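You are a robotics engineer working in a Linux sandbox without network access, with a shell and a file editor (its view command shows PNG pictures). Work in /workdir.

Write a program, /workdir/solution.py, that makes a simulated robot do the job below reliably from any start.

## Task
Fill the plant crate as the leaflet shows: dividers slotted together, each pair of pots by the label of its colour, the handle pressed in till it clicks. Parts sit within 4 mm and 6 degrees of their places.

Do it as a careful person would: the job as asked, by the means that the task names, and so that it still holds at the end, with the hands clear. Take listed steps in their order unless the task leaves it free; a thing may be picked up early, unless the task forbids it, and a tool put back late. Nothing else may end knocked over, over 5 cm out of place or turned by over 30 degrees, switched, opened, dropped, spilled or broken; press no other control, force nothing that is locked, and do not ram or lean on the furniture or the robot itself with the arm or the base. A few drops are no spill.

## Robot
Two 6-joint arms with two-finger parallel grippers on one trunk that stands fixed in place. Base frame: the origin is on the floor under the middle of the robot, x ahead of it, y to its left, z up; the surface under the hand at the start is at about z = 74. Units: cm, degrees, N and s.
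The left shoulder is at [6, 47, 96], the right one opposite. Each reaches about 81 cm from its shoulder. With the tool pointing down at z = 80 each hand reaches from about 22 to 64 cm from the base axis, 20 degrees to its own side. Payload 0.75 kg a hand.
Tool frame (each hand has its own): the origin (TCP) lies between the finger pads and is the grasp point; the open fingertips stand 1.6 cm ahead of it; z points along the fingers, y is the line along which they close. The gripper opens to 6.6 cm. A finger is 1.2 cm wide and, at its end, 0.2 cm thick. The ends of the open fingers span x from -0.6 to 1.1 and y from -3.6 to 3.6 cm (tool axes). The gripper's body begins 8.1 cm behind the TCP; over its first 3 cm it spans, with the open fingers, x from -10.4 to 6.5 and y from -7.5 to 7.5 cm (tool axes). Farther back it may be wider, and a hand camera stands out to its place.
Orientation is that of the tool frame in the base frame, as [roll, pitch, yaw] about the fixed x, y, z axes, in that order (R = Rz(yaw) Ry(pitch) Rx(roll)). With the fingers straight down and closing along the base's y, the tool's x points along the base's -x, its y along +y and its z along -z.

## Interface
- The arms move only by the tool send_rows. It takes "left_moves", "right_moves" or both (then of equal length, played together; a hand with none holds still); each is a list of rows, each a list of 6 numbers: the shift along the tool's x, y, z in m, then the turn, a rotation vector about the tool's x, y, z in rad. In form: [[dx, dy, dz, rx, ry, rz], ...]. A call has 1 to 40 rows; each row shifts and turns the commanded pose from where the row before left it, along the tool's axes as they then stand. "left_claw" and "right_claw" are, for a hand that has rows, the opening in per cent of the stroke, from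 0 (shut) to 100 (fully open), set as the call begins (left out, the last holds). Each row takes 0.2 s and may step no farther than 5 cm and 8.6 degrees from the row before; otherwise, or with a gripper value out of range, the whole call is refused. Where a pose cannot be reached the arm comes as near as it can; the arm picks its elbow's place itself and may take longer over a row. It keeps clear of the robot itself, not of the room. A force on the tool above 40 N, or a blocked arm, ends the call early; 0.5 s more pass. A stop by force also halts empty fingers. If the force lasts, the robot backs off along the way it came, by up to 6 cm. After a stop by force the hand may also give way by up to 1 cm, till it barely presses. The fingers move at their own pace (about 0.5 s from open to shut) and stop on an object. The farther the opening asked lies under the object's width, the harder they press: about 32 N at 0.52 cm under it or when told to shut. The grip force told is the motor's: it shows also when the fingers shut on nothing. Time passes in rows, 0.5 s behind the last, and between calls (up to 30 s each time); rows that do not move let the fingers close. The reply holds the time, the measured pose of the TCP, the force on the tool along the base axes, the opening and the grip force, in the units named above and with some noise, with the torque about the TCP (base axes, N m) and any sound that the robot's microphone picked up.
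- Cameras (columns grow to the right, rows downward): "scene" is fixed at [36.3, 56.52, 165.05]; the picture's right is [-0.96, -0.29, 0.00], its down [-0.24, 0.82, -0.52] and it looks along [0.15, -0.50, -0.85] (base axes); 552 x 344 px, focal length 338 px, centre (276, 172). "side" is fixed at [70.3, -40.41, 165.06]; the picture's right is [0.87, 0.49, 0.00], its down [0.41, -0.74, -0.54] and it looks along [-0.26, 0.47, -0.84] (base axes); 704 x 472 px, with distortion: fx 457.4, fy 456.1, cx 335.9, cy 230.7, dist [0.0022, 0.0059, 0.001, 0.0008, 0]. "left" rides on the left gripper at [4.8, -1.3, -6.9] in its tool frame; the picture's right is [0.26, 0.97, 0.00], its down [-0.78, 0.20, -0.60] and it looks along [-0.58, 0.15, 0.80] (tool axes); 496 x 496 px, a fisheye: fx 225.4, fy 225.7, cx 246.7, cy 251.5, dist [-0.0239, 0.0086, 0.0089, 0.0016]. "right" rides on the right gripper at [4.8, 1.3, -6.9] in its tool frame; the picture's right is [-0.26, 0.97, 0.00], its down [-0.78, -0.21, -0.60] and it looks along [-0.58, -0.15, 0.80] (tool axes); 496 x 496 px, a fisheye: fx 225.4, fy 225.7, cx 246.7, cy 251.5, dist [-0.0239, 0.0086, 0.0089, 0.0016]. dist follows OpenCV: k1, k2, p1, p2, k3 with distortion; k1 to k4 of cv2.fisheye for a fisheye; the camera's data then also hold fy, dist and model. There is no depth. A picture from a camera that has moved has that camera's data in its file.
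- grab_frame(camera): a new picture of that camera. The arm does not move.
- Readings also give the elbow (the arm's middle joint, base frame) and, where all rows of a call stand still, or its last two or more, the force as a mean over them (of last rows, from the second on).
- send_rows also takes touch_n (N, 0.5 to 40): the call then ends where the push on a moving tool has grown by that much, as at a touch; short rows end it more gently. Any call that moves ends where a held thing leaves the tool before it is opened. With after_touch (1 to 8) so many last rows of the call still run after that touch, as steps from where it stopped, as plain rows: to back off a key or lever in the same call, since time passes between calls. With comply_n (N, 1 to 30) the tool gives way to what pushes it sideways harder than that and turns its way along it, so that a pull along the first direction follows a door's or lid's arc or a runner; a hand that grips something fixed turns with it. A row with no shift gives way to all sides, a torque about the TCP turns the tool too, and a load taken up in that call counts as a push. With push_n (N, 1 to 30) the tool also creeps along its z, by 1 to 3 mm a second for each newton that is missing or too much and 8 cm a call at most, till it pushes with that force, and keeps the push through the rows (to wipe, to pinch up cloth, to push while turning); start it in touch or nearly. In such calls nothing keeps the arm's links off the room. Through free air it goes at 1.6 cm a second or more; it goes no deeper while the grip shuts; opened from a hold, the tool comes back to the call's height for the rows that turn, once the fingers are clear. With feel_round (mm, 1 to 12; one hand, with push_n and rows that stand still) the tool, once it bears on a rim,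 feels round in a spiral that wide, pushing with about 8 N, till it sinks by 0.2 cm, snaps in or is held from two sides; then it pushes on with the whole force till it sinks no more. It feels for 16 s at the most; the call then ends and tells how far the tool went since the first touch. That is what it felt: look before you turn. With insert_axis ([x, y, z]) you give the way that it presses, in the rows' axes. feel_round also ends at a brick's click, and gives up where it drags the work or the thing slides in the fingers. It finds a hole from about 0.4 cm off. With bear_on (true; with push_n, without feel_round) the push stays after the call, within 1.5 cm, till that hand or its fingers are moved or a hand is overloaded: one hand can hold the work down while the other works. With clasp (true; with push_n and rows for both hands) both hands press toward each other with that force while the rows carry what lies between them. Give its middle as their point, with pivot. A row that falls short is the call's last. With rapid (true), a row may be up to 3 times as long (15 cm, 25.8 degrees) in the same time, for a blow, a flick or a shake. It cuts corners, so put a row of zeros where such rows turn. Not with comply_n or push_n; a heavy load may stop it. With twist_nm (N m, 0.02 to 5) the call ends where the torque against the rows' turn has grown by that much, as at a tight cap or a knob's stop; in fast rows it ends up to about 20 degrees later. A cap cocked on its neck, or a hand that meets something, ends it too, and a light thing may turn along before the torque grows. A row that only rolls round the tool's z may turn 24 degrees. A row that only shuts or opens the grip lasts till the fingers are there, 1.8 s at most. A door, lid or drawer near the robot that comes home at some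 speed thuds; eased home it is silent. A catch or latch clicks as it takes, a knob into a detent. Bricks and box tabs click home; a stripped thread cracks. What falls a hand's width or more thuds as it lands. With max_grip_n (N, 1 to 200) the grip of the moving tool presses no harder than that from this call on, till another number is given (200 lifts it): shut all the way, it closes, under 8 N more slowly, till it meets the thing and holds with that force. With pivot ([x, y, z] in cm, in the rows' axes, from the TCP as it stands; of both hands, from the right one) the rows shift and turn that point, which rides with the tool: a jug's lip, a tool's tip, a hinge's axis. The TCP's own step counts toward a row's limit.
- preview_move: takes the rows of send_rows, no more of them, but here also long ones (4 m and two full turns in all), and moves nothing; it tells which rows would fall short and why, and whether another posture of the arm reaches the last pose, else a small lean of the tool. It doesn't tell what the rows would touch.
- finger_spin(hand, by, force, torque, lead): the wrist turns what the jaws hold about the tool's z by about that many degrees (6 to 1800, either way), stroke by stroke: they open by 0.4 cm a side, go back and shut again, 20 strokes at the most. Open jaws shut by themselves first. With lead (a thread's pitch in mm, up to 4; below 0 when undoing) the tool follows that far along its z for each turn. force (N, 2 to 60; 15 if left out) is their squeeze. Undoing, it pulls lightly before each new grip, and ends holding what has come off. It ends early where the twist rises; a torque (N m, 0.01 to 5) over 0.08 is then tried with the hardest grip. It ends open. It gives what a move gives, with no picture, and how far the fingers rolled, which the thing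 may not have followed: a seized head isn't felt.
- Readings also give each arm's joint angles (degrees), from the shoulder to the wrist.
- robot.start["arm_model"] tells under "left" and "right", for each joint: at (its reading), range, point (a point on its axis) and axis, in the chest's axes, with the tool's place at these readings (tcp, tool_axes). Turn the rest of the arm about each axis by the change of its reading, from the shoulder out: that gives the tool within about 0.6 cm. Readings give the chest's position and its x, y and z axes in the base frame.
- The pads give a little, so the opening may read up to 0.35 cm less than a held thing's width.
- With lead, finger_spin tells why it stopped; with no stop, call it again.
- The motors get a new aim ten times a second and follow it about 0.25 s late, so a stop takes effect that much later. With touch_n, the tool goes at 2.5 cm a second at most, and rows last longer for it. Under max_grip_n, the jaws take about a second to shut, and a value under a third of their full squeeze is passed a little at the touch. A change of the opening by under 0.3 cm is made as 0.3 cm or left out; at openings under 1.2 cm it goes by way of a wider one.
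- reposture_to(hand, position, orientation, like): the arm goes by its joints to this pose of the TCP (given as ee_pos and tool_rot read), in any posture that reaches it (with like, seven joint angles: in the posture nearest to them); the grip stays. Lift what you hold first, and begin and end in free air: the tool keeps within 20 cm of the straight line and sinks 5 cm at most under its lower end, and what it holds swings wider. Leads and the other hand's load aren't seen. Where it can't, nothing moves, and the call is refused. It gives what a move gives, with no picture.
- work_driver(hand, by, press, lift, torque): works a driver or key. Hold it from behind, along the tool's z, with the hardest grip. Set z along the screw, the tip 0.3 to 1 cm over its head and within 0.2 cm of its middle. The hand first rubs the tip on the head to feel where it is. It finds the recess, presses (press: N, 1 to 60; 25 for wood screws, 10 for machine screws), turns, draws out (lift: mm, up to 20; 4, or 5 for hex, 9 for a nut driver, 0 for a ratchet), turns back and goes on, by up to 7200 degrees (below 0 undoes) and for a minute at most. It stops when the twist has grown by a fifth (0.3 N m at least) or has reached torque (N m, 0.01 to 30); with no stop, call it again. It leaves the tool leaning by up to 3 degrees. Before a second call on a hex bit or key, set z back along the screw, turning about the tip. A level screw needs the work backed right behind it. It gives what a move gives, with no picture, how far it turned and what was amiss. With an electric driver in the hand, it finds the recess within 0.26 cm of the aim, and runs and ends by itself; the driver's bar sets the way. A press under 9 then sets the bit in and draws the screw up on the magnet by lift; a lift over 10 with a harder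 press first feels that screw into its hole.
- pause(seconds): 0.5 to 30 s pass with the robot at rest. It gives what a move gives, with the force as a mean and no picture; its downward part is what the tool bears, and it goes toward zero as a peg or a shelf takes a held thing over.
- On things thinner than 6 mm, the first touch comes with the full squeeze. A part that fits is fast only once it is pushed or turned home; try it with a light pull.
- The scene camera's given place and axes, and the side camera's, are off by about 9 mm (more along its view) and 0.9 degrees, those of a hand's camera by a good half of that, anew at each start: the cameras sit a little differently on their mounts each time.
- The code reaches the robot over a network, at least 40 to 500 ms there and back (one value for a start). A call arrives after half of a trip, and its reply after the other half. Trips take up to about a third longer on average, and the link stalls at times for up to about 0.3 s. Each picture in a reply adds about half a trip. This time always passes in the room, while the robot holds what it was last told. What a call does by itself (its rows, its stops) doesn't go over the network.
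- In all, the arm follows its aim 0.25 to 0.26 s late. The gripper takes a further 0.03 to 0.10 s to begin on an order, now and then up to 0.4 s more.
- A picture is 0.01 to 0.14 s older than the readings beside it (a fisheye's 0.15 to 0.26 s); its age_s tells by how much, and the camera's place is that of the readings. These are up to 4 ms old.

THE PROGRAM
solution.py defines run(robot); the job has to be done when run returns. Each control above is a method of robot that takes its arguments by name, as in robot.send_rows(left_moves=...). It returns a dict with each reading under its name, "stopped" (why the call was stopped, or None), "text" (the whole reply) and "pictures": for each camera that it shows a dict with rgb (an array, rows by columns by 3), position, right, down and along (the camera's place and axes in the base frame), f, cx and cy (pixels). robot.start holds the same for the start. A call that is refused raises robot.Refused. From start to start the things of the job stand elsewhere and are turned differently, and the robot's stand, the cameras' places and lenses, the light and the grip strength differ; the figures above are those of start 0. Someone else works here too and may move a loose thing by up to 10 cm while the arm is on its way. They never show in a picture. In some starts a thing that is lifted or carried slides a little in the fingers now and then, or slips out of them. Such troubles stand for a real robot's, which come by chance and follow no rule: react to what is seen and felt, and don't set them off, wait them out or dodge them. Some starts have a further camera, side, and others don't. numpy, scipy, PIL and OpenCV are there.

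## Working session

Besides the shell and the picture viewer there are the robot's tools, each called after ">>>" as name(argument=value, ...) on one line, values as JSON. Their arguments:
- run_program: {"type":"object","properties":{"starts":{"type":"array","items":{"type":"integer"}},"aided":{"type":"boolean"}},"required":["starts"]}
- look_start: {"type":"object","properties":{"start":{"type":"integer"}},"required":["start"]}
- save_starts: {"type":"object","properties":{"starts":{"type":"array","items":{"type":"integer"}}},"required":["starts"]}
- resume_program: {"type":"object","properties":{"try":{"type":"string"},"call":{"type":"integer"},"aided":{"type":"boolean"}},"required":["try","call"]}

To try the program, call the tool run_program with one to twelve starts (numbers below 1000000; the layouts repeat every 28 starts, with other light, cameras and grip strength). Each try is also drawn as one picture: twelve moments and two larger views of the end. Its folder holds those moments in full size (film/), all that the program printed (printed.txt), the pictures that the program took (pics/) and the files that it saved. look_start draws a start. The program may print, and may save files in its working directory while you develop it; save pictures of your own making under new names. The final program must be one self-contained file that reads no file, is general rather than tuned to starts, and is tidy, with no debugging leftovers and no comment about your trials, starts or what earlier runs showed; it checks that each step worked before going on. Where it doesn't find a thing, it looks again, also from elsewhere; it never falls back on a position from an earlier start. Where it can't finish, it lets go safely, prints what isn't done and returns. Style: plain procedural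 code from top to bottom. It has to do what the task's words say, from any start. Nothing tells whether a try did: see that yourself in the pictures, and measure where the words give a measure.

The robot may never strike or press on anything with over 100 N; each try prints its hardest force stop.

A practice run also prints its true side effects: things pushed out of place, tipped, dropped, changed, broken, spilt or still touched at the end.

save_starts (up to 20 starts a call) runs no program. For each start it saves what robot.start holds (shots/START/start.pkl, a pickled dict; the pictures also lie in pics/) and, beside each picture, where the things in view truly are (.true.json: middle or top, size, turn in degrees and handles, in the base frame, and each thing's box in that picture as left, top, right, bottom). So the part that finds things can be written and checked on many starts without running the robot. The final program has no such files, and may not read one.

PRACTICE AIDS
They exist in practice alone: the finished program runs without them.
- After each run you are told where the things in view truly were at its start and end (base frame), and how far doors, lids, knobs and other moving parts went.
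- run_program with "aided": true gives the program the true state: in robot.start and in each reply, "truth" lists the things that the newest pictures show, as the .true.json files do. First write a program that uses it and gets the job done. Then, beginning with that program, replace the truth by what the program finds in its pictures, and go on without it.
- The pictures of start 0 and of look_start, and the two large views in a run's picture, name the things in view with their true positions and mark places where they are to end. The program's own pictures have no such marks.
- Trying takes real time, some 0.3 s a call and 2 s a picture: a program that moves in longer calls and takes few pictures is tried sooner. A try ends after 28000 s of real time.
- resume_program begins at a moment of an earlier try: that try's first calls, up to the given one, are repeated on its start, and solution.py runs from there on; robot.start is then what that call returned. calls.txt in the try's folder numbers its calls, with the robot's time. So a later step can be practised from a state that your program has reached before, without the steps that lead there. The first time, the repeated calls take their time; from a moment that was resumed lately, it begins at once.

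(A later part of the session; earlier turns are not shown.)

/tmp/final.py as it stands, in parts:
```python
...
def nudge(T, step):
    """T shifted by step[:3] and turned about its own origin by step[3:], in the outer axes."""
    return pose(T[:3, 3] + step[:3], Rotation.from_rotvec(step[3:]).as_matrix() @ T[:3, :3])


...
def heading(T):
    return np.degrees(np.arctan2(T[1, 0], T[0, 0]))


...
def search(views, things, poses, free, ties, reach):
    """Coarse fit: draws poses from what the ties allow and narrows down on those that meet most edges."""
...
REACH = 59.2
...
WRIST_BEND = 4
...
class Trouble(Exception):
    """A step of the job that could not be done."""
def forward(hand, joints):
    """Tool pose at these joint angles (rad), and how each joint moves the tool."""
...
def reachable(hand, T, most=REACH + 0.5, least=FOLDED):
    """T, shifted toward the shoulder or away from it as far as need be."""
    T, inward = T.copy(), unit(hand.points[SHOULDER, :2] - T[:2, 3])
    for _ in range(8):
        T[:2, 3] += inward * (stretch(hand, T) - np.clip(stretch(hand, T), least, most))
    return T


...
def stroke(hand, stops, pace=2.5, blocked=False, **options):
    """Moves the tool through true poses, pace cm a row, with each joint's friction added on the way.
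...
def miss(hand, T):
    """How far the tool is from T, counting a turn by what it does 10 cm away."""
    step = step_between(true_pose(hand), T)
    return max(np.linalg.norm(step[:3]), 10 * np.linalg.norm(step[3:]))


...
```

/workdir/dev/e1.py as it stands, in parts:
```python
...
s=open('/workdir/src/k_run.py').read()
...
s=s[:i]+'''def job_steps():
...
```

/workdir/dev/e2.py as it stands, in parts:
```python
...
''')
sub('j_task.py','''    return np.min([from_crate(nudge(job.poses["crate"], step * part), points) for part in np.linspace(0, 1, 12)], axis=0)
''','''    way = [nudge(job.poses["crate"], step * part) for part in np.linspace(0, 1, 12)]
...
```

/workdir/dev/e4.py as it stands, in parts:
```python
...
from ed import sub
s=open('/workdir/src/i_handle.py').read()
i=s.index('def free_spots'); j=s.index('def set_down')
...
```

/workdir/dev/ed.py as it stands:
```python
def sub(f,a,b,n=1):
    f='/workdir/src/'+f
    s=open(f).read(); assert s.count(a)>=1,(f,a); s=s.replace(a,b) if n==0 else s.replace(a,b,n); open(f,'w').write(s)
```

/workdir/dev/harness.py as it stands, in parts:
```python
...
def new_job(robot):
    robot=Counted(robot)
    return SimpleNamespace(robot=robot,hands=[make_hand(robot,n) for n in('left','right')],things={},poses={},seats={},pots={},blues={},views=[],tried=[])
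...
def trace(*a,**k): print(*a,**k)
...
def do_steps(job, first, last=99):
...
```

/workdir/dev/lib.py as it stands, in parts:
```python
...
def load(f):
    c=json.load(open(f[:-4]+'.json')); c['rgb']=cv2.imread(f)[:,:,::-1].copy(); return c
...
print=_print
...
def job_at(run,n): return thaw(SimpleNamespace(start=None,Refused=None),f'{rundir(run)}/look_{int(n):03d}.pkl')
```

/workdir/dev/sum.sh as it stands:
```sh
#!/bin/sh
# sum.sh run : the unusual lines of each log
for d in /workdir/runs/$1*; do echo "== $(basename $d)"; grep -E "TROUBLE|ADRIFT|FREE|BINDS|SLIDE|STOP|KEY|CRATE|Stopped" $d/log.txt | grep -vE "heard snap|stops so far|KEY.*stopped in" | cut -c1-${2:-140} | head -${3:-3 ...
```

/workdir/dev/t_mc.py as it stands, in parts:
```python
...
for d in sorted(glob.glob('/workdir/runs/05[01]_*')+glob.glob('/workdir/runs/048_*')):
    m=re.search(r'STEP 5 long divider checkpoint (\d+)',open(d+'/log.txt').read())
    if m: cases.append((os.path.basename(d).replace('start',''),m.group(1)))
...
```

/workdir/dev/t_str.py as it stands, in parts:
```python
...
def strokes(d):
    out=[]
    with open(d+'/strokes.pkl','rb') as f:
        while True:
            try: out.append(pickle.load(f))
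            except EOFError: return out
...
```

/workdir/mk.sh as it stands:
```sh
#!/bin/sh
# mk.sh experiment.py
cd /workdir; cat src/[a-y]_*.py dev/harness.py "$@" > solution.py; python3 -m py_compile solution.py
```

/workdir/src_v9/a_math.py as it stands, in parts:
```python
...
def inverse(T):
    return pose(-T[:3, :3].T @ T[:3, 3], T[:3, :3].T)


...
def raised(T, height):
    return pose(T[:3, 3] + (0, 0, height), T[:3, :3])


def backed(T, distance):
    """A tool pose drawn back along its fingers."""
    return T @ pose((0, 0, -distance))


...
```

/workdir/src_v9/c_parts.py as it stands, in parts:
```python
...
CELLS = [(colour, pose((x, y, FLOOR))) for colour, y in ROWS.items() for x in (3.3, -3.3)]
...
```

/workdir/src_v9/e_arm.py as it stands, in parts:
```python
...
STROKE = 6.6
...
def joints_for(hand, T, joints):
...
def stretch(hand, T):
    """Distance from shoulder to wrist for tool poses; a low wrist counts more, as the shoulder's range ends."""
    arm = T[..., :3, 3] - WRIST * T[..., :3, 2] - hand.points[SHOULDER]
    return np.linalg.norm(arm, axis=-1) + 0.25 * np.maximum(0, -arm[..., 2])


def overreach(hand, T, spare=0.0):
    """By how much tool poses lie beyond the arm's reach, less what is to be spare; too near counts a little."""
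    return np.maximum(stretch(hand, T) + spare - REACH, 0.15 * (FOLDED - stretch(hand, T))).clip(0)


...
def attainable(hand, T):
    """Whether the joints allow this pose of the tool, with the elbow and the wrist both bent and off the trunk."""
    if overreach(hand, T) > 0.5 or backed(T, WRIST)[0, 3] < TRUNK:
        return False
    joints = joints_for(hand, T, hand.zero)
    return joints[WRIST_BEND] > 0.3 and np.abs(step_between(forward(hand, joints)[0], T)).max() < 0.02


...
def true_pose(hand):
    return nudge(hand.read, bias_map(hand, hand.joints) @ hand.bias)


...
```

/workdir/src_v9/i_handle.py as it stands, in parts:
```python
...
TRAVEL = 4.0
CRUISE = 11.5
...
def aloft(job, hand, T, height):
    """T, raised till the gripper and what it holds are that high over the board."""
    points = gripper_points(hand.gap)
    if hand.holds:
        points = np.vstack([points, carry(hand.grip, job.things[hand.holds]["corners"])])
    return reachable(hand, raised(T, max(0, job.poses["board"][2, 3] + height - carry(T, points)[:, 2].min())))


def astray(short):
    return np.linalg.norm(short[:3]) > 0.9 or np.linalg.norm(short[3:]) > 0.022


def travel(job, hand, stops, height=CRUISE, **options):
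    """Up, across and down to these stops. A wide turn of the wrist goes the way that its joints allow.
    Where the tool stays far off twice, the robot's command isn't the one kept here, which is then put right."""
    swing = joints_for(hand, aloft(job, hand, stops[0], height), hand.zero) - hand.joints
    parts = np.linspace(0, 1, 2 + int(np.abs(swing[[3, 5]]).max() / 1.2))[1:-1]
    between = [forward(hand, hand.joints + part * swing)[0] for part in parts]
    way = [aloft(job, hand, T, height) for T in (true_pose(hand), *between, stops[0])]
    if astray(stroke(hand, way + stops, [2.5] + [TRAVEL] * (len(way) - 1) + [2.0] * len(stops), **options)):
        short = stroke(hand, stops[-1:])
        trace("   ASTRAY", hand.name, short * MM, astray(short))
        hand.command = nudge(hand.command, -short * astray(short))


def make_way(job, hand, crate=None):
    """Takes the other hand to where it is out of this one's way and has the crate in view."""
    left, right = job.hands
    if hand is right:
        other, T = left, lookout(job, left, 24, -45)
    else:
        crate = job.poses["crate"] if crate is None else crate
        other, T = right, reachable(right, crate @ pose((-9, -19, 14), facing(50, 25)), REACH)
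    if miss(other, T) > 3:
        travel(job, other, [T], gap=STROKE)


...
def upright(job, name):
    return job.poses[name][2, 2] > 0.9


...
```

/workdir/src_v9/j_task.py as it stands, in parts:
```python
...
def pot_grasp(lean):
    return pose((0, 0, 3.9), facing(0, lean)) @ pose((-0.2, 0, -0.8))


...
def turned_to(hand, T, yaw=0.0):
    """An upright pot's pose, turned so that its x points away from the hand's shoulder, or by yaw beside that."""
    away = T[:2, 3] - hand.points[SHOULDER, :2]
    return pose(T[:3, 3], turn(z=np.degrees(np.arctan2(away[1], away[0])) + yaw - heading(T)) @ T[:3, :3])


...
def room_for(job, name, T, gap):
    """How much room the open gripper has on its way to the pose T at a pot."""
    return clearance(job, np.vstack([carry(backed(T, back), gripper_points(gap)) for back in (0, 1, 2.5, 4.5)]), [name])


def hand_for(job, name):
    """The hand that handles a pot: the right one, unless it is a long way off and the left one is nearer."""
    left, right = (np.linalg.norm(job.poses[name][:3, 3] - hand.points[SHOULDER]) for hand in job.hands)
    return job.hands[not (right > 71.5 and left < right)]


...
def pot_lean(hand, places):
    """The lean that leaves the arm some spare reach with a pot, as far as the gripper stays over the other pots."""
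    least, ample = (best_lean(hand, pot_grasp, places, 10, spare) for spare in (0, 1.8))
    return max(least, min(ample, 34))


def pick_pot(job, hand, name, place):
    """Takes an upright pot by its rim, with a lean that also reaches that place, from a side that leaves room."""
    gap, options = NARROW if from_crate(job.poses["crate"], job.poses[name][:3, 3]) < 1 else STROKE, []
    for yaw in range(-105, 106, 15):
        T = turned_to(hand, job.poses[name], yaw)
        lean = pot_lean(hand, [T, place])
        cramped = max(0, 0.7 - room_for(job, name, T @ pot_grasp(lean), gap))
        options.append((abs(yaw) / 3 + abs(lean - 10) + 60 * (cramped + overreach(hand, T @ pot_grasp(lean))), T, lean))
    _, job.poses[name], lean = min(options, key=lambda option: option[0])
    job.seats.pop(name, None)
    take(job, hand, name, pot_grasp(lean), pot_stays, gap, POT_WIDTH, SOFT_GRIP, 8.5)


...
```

```bash
cd /workdir/dev && python3 - <<'EOF'
from lib import *
for n in (113,116,122,124,130,135,141,147):
    job=job_at('063_303',n); h=job.hands[1]; T=true_pose(h)
    print(n,np.degrees(h.joints).round(),T[:3,3].round(1),T[:3,2],'stretch %.1f'%stretch(h,T), backed(T,20)[:3,3].round(1))
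print(np.degrees(h.limits).T.round())
job=job_at('063_303',113); h=job.hands[1]; name='pot 2'
cell=CELLS[0][1]; seat=inverse(job.poses["crate"]) @ turned_to(h, job.poses["crate"] @ cell); place=job.poses["crate"] @ raised(seat, 3)
for yaw in range(-105,106,15):
    T=turned_to(h,job.poses[name],yaw); lean=pot_lean(h,[T,place]); G=T@pot_grasp(lean)
    j=joints_for(h,G,h.zero)
    print(yaw,lean,'room %.1f'%room_for(job,name,G,STROKE),'over %.2f'%overreach(h,G),'str %.1f'%stretch(h,G),attainable(h,G),np.degrees(j).round())
EOF
```

```text
113 [ 55.  -2. 131.  -4.  23.  10.] [ 27.7 -17.2  89.5] [ 0.28  0.33 -0.9 ] stretch 30.6 [ 22.2 -23.8 107.6]
116 [ 32.  -2. 146.   3.   8.  -2.] [ 31.9 -30.1  84. ] [ 0.35  0.23 -0.91] stretch 23.3 [ 24.8 -34.6 102.1]
122 [ 31.  -2. 146.  41.   8. -41.] [ 31.7 -28.6  84.2] [ 0.33  0.34 -0.88] stretch 23.2 [ 25.1 -35.3 101.8]
124 [ 32.  -3. 147.   2.   8.  -1.] [ 31.7 -30.3  84. ] [ 0.36  0.23 -0.91] stretch 23.0 [ 24.5 -34.9 102.1]
130 [ 34.  -2. 144.  12.  12. -10.] [ 31.  -28.8  84.2] [ 0.3   0.26 -0.92] stretch 24.0 [ 25.  -34.  102.6]
135 [ 35.  -2. 146.   4.   8.  -2.] [ 31.2 -28.9  84. ] [ 0.34  0.25 -0.91] stretch 23.4 [ 24.4 -33.8 102.1]
141 [ 34.  -2. 146.  40.   7. -39.] [ 30.7 -27.1  84.5] [ 0.32  0.36 -0.88] stretch 23.2 [ 24.3 -34.2 102. ]
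147 [ 36.  -2. 145.   7.   9.  -7.] [ 30.9 -27.7  84. ] [ 0.33  0.26 -0.91] stretch 23.9 [ 24.4 -33.  102.2]
[[-175. -104.    2. -166. -105. -166.]
 [ 175.   70.  178.  166.  126.  166.]]
-105 25 room 2.0 over 0.00 str 36.3 True [ 47.  23. 118. -27.  55. 137.]
-90 25 room 2.0 over 0.00 str 34.2 True [ 48.  20. 123. -33.  49. 129.]
-75 25 room 1.6 over 0.00 str 31.9 True [ 48.  18. 128. -39.  42. 122.]
-60 25 room 2.4 over 0.00 str 29.7 True [ 48.  15. 132. -46.  34. 114.]
-45 25 room 2.3 over 0.00 str 27.7 True [ 46.  13. 137. -54.  26. 106.]
-30 25 room 2.3 over 0.00 str 26.0 True [ 43.  11. 140. -61.  18.  96.]
-15 25 room 1.9 over 0.02 str 24.9 False [ 38.   9. 143. -64.   9.  82.]
0 25 room 1.9 over 0.08 str 24.5 False [ 33.   9. 144.   1.   2.  -1.]
15 25 room 2.0 over 0.02 str 24.9 False [ 28.   9. 143.  64.   9. -82.]
30 25 room 1.7 over 0.00 str 26.0 True [ 24.  11. 140.  61.  18. -96.]
45 25 room 2.2 over 0.00 str 27.7 True [  20.   13.  137.   53.   26. -106.]
60 25 room 2.8 over 0.00 str 29.7 True [  19.   15.  132.   46.   34. -114.]
75 25 room 2.3 over 0.00 str 32.0 True [  18.   18.  128.   39.   42. -122.]
90 25 room 3.0 over 0.00 str 34.2 True [  19.   20.  123.   33.   49. -129.]
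105 25 room 3.0 over 0.00 str 36.3 True [  20.   23.  118.   27.   55. -137.]
```

```bash
cd /workdir/dev && python3 - <<'EOF'
from lib import *
from collections import defaultdict
R=defaultdict(list)
for d in sorted(glob.glob('/workdir/runs/0[45]*')):
    if not os.path.exists(d+'/strokes.pkl'): continue
    with open(d+'/strokes.pkl','rb') as f:
        while True:
            try: s=pickle.load(f)
            except EOFError: break
            R[s['hand'],s['who']].append((np.degrees(s['joints'][4]),os.path.basename(d),s['n']))
for k,v in sorted(R.items(),key=lambda kv:min(kv[1])[0])[:12]:
    v.sort(); print(k,len(v),[(round(a),b[:3]+b[9:]) for a,b,_ in v[:5]], 'n<20:',sum(a<20 for a,_,_ in v))
EOF
cd /workdir; grep -c "out of reach" runs/0[45]*/log.txt | grep -v ":0" | tr '\n' ' '; grep -h "out of reach" runs/0[5]*/log.txt | grep -v body | cut -c1-200 | head
```

```text
('right', 'move<take') 344 [(-1, '050109'), (5, '059267'), (5, '051112'), (6, '054204'), (6, '056240')] n<20: 26
('right', 'travel<take') 163 [(7, '050109'), (12, '054204'), (13, '051112'), (13, '054207'), (13, '051123')] n<20: 8
('right', 'travel<travel') 564 [(11, '059267'), (12, '056240'), (13, '056230'), (18, '056225'), (18, '056246')] n<20: 7
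('right', 'travel<plant_pot') 181 [(20, '056225'), (21, '059267'), (23, '059279'), (24, '056246'), (26, '059279')] n<20: 0
('right', 'travel<make_way') 42 [(21, '050103'), (22, '051131'), (22, '050103'), (22, '051131'), (26, '050100')] n<20: 0
('right', 'travel<set_down') 46 [(27, '052126'), (27, '051126'), (28, '052126'), (29, '051123'), (31, '051123')] n<20: 0
('right', 'let_go<set_down') 60 [(30, '052126'), (30, '059261'), (30, '056240'), (31, '059261'), (31, '059279')] n<20: 0
('left', 'move<tip_in') 206 [(30, '056212'), (30, '059261'), (30, '051126'), (32, '051126'), (32, '051126')] n<20: 0
('left', 'move<take') 196 [(32, '051113'), (33, '051131'), (33, '050103'), (34, '059261'), (35, '051113')] n<20: 0
('left', 'let_go<shift_crate') 32 [(35, '05088'), (35, '054200'), (36, '051116'), (43, '05087'), (43, '059283')] n<20: 0
('left', 'travel<take') 148 [(40, '051113'), (41, '051131'), (42, '051113'), (42, '050103'), (42, '051113')] n<20: 0
('right', 'let_go<leave_in') 178 [(40, '059290'), (40, '054206'), (40, '056246'), (40, '051134'), (41, '056234')] n<20: 0
runs/048_start38/log.txt:45 runs/048_start67/log.txt:422 runs/050_start88/log.txt:1 runs/059_start261/log.txt:24   KEY 137 right hand out of reach, approached as far as the arm can row 18 (row 18: the arm is stretched; short by 0.3 cm and 0.0 degrees)
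```

```bash
cd /workdir && grep -B4 -A6 "out of reach" runs/050_start88/log.txt | cut -c1-150; sed -n 135,140p runs/050_start88/calls.txt; grep -m3 -B2 -A2 "out of reach" runs/048_start38/log.txt | cut -c1-170 | head -14
```

```text
  look 133 r:board 17/17 r:pot 68/73
   grasp miss [ 0.54  1.6   2.08  0.57 -0.16 -0.13]
   gap 4.42
  look 136 r:board 13/13 r:pot 48/66
  KEY 137 right hand out of reach, approached as far as the arm can row 18 (row 18: the arm is stretched; short by 0.3 cm and 0.0 degrees)
  look 138 r:board 124/178 r:crate 178/180 r:pot 40/62
   CRATE? 53 158 [ 0.21  0.45  0.    0.    0.   -0.91]
  look 142 r:board 29/188 r:crate 48/141 r:pot 12/63
   pot over [-7.61  0.39  4.1 ]
   CRATE? 44 147 [ 0.43 -0.    0.   -0.   -0.    2.27]
  look 147 r:board 29/189 r:crate 38/130 r:pot 11/58
135 218.4 s send_rows
136 218.5 s grab_frame
137 223.0 s send_rows
138 223.1 s grab_frame
139 227.0 s send_rows
140 228.8 s send_rows
   BINDS [-5.68 10.08  2.57  2.04  1.23 -0.03]
   BINDS [-5.54  9.56  3.79  1.83  1.01  0.05]
  KEY 539 left hand out of reach, approached as far as the arm can row 2 (row 2: joint 5 at its end (1 is at the shoulder); short by 0.5 cm and 1.0 degrees)
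   BINDS [-3.76  7.58  4.99  1.8   0.52 -0.12]
  KEY 541 left hand out of reach, approached as far as the arm can row 3 (row 3: joint 5 at its end (1 is at the shoulder); short by 0.4 cm and 1.0 degrees)
   BINDS [-5.77  8.85  1.68  2.    1.28 -0.18]
TROUBLE 543 the handle is stuck
--
   TRUTH [-3.3  0. ] est [ 0.19 -0.92] true [ 0.73 -0.95] | [-3.3  6.6] est [0.23 0.03] true [-0.92 -1.45] | [3.3 0. ] est [-1.07 -0.3 ] true [-0.98 -0.02] | [3.3 6.6] es
Trying again: the handle is stuck.
  KEY 544 left hand out of reach, approached as far as the arm can row 1 (row 1: joint 5 at its end (1 is at the shoulder); short by 1.2 cm and 0.0 degrees)
  look 546 l:board 187/301 l:crate 11/12 l:handl 52/125 r:board 145/199 r:crate 117/131 r:handl 11/40
checkpoint 546
```

```bash
cd /workdir && python3 - <<'EOF'
import sys; sys.path.insert(0,'dev')
from ed import sub
s=open('src/i_handle.py').read()
old=s[s.index('def travel('):s.index('def make_way(')]
new='''def travel(job, hand, stops, height=CRUISE, **options):
    """Up, across and down to these stops, and anew from there where the robot cuts the way short.
    A wide turn of the wrist goes the way that its joints allow.
    Where the tool stays far off twice, the robot's command isn't the one kept here, which is then put right."""
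    for _ in range(3):
        swing = joints_for(hand, aloft(job, hand, stops[0], height), hand.zero) - hand.joints
        parts = np.linspace(0, 1, 2 + int(np.abs(swing[[3, 5]]).max() / 1.2))[1:-1]
        between = [forward(hand, hand.joints + part * swing)[0] for part in parts]
        way = [aloft(job, hand, T, height) for T in (true_pose(hand), *between, stops[0])]
        if astray(stroke(hand, way + stops, [2.5] + [TRAVEL] * (len(way) - 1) + [2.0] * len(stops), **options)):
            short = stroke(hand, stops[-1:])
            trace("   ASTRAY", hand.name, short * MM, astray(short))
            hand.command = nudge(hand.command, -short * astray(short))
        if miss(hand, reachable(hand, stops[-1], REACH + 0.7, 0)) < 3:
            return
        trace("   FREE not there", miss(hand, stops[-1]))
    raise Trouble(f"the {hand.name} hand doesn't get to its place")


'''
open('src/i_handle.py','w').write(s.replace(old,new))
sub('j_task.py','''    """Takes an upright pot by its rim, with a lean that also reaches that place, from a side that leaves room."""''',
'''    """Takes an upright pot by its rim, with a lean that also reaches that place, from a side that leaves room
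    and keeps the wrist bent."""''')
sub('j_task.py','''        cramped = max(0, 0.7 - room_for(job, name, T @ pot_grasp(lean), gap))
        options.append((abs(yaw) / 3 + abs(lean - 10) + 60 * (cramped + overreach(hand, T @ pot_grasp(lean))), T, lean))
''','''        tool = T @ pot_grasp(lean)
        cramped = max(0, 0.7 - room_for(job, name, tool, gap))
        straight = max(0, 0.45 - joints_for(hand, tool, hand.zero)[WRIST_BEND])
        options.append((abs(yaw) / 3 + abs(lean - 10) + 60 * (cramped + 2 * straight + overreach(hand, tool)), T, lean))
''')
EOF
python3 dev/final.py /tmp/f.py; cat > dev/t_pick.py <<'EOF'
from lib import *
import lib,re
from multiprocessing import Pool
cases={}
for d in sorted(glob.glob('/workdir/runs/0[456]*')):
    if not os.path.exists(d+'/log.txt'): continue
    m=re.search(r'STEP 5 long divider checkpoint (\d+)',open(d+'/log.txt').read())
    if m and os.path.exists(f'{d}/look_{int(m.group(1)):03d}.pkl'): cases[int(d.split('start')[1])%28]=(os.path.basename(d).replace('start',''),m.group(1))
def one(c):
    out=[]
    for idx in range(6):
        job=job_at(*c)
        if len(job.pots)<6: return out
        for name in list(job.pots):
            if not upright(job,name) or np.argmax(job.pots[name])!=idx//2: continue
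            h=hand_for(job,name); cell=CELLS[idx][1]; seat=inverse(job.poses["crate"]) @ turned_to(h, job.poses["crate"] @ cell)
            def tk(job,hand,name,grasp,*a):
                G=job.poses[name]@grasp; bends=[np.degrees(joints_for(hand,T,hand.zero)) for T in (G,backed(G,4.5),reachable(hand,raised(G,7.5)))]
                yaw=(heading(job.poses[name])-heading(turned_to(hand,job.poses[name]))+180)%360-180
                out.append((round(min(b[4] for b in bends)),c[0],idx,name,round(yaw),round(room_for(job,name,G,a[1]),1),bends[0].round().tolist()))
            lib.take=tk
            pick_pot(job,h,name,job.poses["crate"] @ raised(seat, 3))
    return out
with Pool(2) as P: R=sum(P.map(one,list(cases.values())),[])
print(len(cases),len(R)); R.sort()
for r in R[:8]: print(r)
print('yaws',np.unique([r[4] for r in R],return_counts=True)); print('room',sorted(r[5] for r in R)[:8]); print('j6',max(abs(r[6][5]) for r in R))
EOF
cd dev; time python3 t_pick.py
```

```text
1972 lines
27 324
(20, '059_261', 1, 'pot 3', 0, np.float64(3.5), [1.0, 11.0, 135.0, -0.0, 20.0, 0.0])
(21, '048_63', 1, 'pot 1', 0, np.float64(2.1), [31.0, 17.0, 125.0, -0.0, 21.0, 0.0])
(22, '047_48', 2, 'pot 6', 0, np.float64(3.3), [35.0, 11.0, 135.0, -0.0, 22.0, -0.0])
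(22, '059_279', 4, 'pot 6', 0, np.float64(3.6), [27.0, 8.0, 139.0, 0.0, 22.0, -0.0])
(22, '059_279', 5, 'pot 6', 0, np.float64(3.6), [27.0, 8.0, 139.0, 0.0, 22.0, -0.0])
(23, '047_40', 0, 'pot 4', 30, np.float64(0.7), [53.0, 24.0, 116.0, 44.0, 23.0, -76.0])
(23, '047_40', 4, 'pot 6', 0, np.float64(3.5), [41.0, 9.0, 138.0, 0.0, 23.0, -0.0])
(23, '047_40', 5, 'pot 6', 0, np.float64(3.5), [41.0, 9.0, 138.0, 0.0, 23.0, -0.0])
yaws (array([-105,  -90,  -75,  -60,  -45,  -30,  -15,    0,   15,   30,   45]), array([  2,   1,   1,   3,  26,  15,   3, 257,   1,  13,   2]))
room [np.float64(0.6), np.float64(0.6), np.float64(0.6), np.float64(0.7), np.float64(0.7), np.float64(0.8), np.float64(0.8), np.float64(0.9)]
j6 137.0
real	0m11.084s
user	0m19.532s
sys	0m0.232s
```

```bash
cd /workdir && python3 dev/final.py dev/final_064.py && cat > dev/xx.py <<'EOF'

def run(robot):
    do_steps(new_job(robot),0,13)
EOF
./mk.sh dev/xx.py
```

```text
1972 lines
```

>>> run_program(starts=[303,109,204])

```text
start 303: the program ran to its end; ended at 380 s after 201 calls; force stops 0; side effects: none; picture: runs/064_start303/film.png
truly, at the start (base frame, cm): short divider middle [39.5, 28.3, 76.8], turned -90.0 degrees; short divider middle [43.5, 28.3, 76.8], turned -90.0 degrees; long divider middle [47.5, 28.3, 76.8], turned -90.0 degrees; potted purple pup middle [47.8, -31.4, 78.3], turned 114.0 degrees; potted purple pup middle [34.5, -29.4, 78.3], turned -85.0 degrees; purple label middle [31.5, 20.8, 79.8], turned -90.0 degrees; potted green pup middle [29.0, -19.5, 78.3], turned -117.0 degrees; potted green pup middle [56.5, -33.3, 78.3], turned 122.0 degrees; green label middle [31.5, 35.8, 79.8], turned -90.0 degrees; potted yellow pup middle [30.9,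 -9.2, 78.3], turned 121.0 degrees; potted yellow pup middle [26.9, -37.8, 78.3], turned 94.0 degrees; yellow label middle [31.5, 28.3, 79.8], turned -90.0 degrees; crate handle middle [55.3, 28.3, 82.4], turned -90.0 degrees; blue potting board middle [42.5, -0.2, 76.1], turned -90.0 degrees; plant crate middle [47.0, -0.2, 77.1], turned -90.0 degrees
truly, at the end (base frame, cm): short divider middle [37.3, -0.9, 77.1], turned -1.0 degrees; short divider middle [37.4, 5.7, 77.1], turned -1.0 degrees; long divider middle [37.4, 2.3, 77.1], turned -91.0 degrees; potted purple pup middle [34.2, 9.1, 78.9], turned 157.0 degrees; potted purple pup middle [40.8, 9.0, 78.9], turned -15.0 degrees; potted green pup middle [40.7, 2.3, 78.9], turned -113.0 degrees; potted green pup middle [34.2, 2.6, 78.9], turned 168.0 degrees; green label middle [31.5, 35.8, 79.8], turned -90.0 degrees; potted yellow pup middle [33.9, -4.2, 78.9], turned 122.0 degrees; potted yellow pup middle [40.7, -4.3, 78.9], turned 117.0 degrees; crate handle middle [55.3, 28.3, 82.4], turned -90.0 degrees; plant crate middle [37.4, 2.3, 77.1], turned -91.0 degrees; blue potting board middle [42.5, -0.2, 76.1], turned -90.0 degrees; crate leaflet middle [78.4, 3.5, 87.3], turned -105.0 degrees

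start 109: the program ran to its end; ended at 329 s after 196 calls; force stops 0; side effects: none; picture: runs/064_start109/film.png
truly, at the start (base frame, cm): short divider middle [44.5, 23.3, 76.8], turned -90.0 degrees; short divider middle [48.5, 23.3, 76.8], turned -90.0 degrees; long divider middle [52.5, 23.3, 76.8], turned -90.0 degrees; potted purple pup middle [56.7, -34.6, 78.3], turned 13.0 degrees; potted purple pup middle [40.3, -47.9, 78.3], turned -75.0 degrees; purple label middle [36.5, 15.8, 79.8], turned -90.0 degrees; potted green pup middle [31.8, -40.8, 78.3], turned -39.0 degrees; potted green pup middle [59.8, -43.1, 78.3], turned 123.0 degrees; green label middle [36.5, 30.8, 79.8], turned -90.0 degrees; potted yellow pup middle [46.8, -46.8, 78.3], turned 174.0 degrees; potted yellow pup middle [55.5, -23.9, 78.3], turned 51.0 degrees; yellow label middle [36.5, 23.3, 79.8], turned -90.0 degrees; crate handle middle [60.3, 23.3, 82.4], turned -90.0 degrees; blue potting board middle [47.5, -5.2, 76.1], turned -90.0 degrees; plant crate middle [52.0, -5.2, 77.1], turned -90.0 degrees
truly, at the end (base frame, cm): short divider middle [43.4, -1.6, 77.1], turned 12.0 degrees; short divider middle [42.1, 4.9, 77.1], turned 12.0 degrees; long divider middle [42.7, 1.6, 77.1], turned -78.0 degrees; potted purple pup middle [38.1, 7.4, 78.9], turned 58.0 degrees; potted purple pup middle [44.6, 8.8, 78.9], turned 28.0 degrees; purple label middle [36.5, 15.8, 79.8], turned -90.0 degrees; potted green pup middle [46.0, 2.2, 78.9], turned 78.0 degrees; potted green pup middle [39.5, 0.8, 78.9], turned 174.0 degrees; green label middle [36.5, 30.8, 79.8], turned -90.0 degrees; potted yellow pup middle [41.0, -5.4, 78.9], turned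 -136.0 degrees; potted yellow pup middle [47.4, -4.0, 78.9], turned 72.0 degrees; yellow label middle [36.5, 23.3, 79.8], turned -90.0 degrees; crate handle middle [60.3, 23.3, 82.3], turned -90.0 degrees; plant crate middle [42.7, 1.6, 77.1], turned -78.0 degrees; blue potting board middle [47.5, -5.2, 76.1], turned -90.0 degrees; crate leaflet middle [84.6, -2.4, 87.3], turned -81.0 degrees

start 204: the program ran to its end; ended at 375 s after 207 calls; force stops 0; side effects: none; picture: runs/064_start204/film.png
truly, at the start (base frame, cm): short divider middle [44.5, 33.3, 76.8], turned -90.0 degrees; short divider middle [48.5, 33.3, 76.8], turned -90.0 degrees; long divider middle [52.5, 33.3, 76.8], turned -90.0 degrees; potted purple pup middle [54.8, -24.1, 78.3], turned -84.0 degrees; potted purple pup middle [31.7, -15.7, 78.3], turned -135.0 degrees; purple label middle [36.5, 25.8, 79.8], turned -90.0 degrees; potted green pup middle [37.7, -34.1, 78.3], turned 28.0 degrees; potted green pup middle [51.5, -32.2, 78.3], turned -90.0 degrees; green label middle [36.5, 40.8, 79.8], turned -90.0 degrees; potted yellow pup middle [39.6, -7.7, 78.3], turned 63.0 degrees; potted yellow pup middle [43.7, -25.2, 78.3], turned -52.0 degrees; yellow label middle [36.5, 33.3, 79.8], turned -90.0 degrees; crate handle middle [60.3, 33.3, 82.4], turned -90.0 degrees; blue potting board middle [47.5, 4.8, 76.1], turned -90.0 degrees; plant crate middle [52.0, 4.8, 77.1], turned -90.0 degrees
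truly, at the end (base frame, cm): short divider middle [38.0, -0.1, 77.1], turned 1.0 degrees; short divider middle [38.0, 6.5, 77.1], turned 1.0 degrees; long divider middle [37.9, 3.2, 77.1], turned -90.0 degrees; potted purple pup middle [41.3, 9.7, 78.9], turned -35.0 degrees; potted purple pup middle [34.6, 9.8, 78.9], turned -92.0 degrees; purple label middle [36.5, 25.8, 79.8], turned -90.0 degrees; potted green pup middle [34.7, 3.3, 78.9], turned 68.0 degrees; potted green pup middle [41.3, 3.3, 78.9], turned -52.0 degrees; green label middle [36.5, 40.8, 79.8], turned -90.0 degrees; potted yellow pup middle [34.8, -3.4, 78.9], turned 79.0 degrees; potted yellow pup middle [41.3, -3.4, 78.9], turned -31.0 degrees; yellow label middle [36.5, 33.3, 79.8], turned -90.0 degrees; crate handle middle [60.2, 33.3, 82.4], turned -90.0 degrees; plant crate middle [38.0, 3.1, 77.1], turned -89.0 degrees; blue potting board middle [47.5, 4.8, 76.1], turned -90.0 degrees; crate leaflet middle [80.0, 16.9, 87.3], turned -82.0 degrees
```

```bash
cd /workdir && cp dev/final_064.py solution.py; sh dev/sum.sh 064 130 8; for d in runs/064*; do grep -E "pots \[" $d/log.txt | sed 's/np.float64//g'; sed -n '/STEP 5/,$p' $d/log.txt | grep -E "grasp miss" | cut -c14-60 | tr '\n' ' '; echo; done
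```

```text
== 064_start109
   SLIDE pot 5 [-0.69  0.15  6.73] [ 0.03 -0.02 -0.02]
   SLIDE pot 6 [0.55 0.1  5.92] [ 0.03 -0.75 -0.01]
TROUBLE 176 the pot 1 is not where it was
== 064_start204
TROUBLE 188 the pot 2 is not where it was
== 064_start303
   SLIDE long divider [-0.23  1.46 -1.11] [ 0.07 -3.18 -0.04]
   SLIDE pot 6 [0.   0.17 4.03] [ 0.04  0.17 -0.01]
pots [(0.4), (0.4), (1.2), (1.3), (0.7), (1.0)]
 [ 1.4  -1.29  0.12 -0.08 -0.16 -0.07]  [-0.64  2.49  1.25  0.09 -0.03  0.33]  [ 1.54  0.12 -0.56  0.06 -0.11  0.04]  [ 1.34  1.18  1.19  0.16 -0.19  0.11]  [ 0.46  0.67 -0.53 -0.04 -0.04 -0.02]  [ 1.37 -1.7   0.79 -0.09 -0.23 -0.61] 
pots [(0.8), (0.6), (0.6), (1.0), (0.7), (0.5)]
 [-0.76 -0.41 -0.19 -0.25  0.21  0.23]  [ 1.35  0.83  0.52  0.09 -0.17 -0.45]  [ 1.51  0.6  -0.53  0.05 -0.03 -0.14]  [ 0.21  0.76  1.16  0.16 -0.06  0.11]  [ 1.62  0.39  0.5   0.05 -0.3  -0.06]  [ 0.73  0.99  0.78  0.18 -0.28 -0.28] 
pots [(1.1), (0.5), (0.2), (2.2), (0.4), (1.6)]
 [ 0.21  0.41 -0.79  0.06  0.02 -0.15]  [-0.14 -0.9   0.08 -0.02 -0.53 -0.23]  [0.96 2.79 0.56 0.11 0.04 0.05]  [ 0.39 -0.26  0.91 -0.03 -0.05  0.16]  [ 0.14 -0.68  1.13 -0.04 -0.   -0.18]  [ 1.66  0.96  1.06 -0.04 -0.17  0.01] 
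```

```bash
cd /workdir && cmp solution.py dev/final_064.py && echo tidy-final-in-place; rm -rf src_v10; cp -r src src_v10; for s in 109 204; do grep -E "^pot [12] \[|TROUBLE" runs/064_start$s/log.txt | cut -c1-90; grep -B1 TROUBLE runs/064_start$s/log.txt | head -1; done
```

```text
tidy-final-in-place
pot 1 [  0.15 -43.22  -1.2 ] 1.0 [ 0.  0. 89.]
pot 2 [ 12.5  -38.09  -0.02] 1.0 [ 0. 82.  0.]
TROUBLE 176 the pot 1 is not where it was
pot 1 [ -0.71 -41.75  -0.  ] 1.0 [ 0.  0. 92.]
  look 176 r:board 17/17 r:pot 23/76
pot 1 [ -3.81 -30.02  -0.01] 1.0 [ 0.  0. 85.]
pot 2 [ -7.91 -12.46   0.01] 1.0 [ 0.  0. 96.]
TROUBLE 188 the pot 2 is not where it was
pot 2 [  2.35 -22.18   0.01] 1.0 [ 0.  0. 85.]
  look 188 r:board 43/47 r:crate 68/77 r:pot 0/75
```

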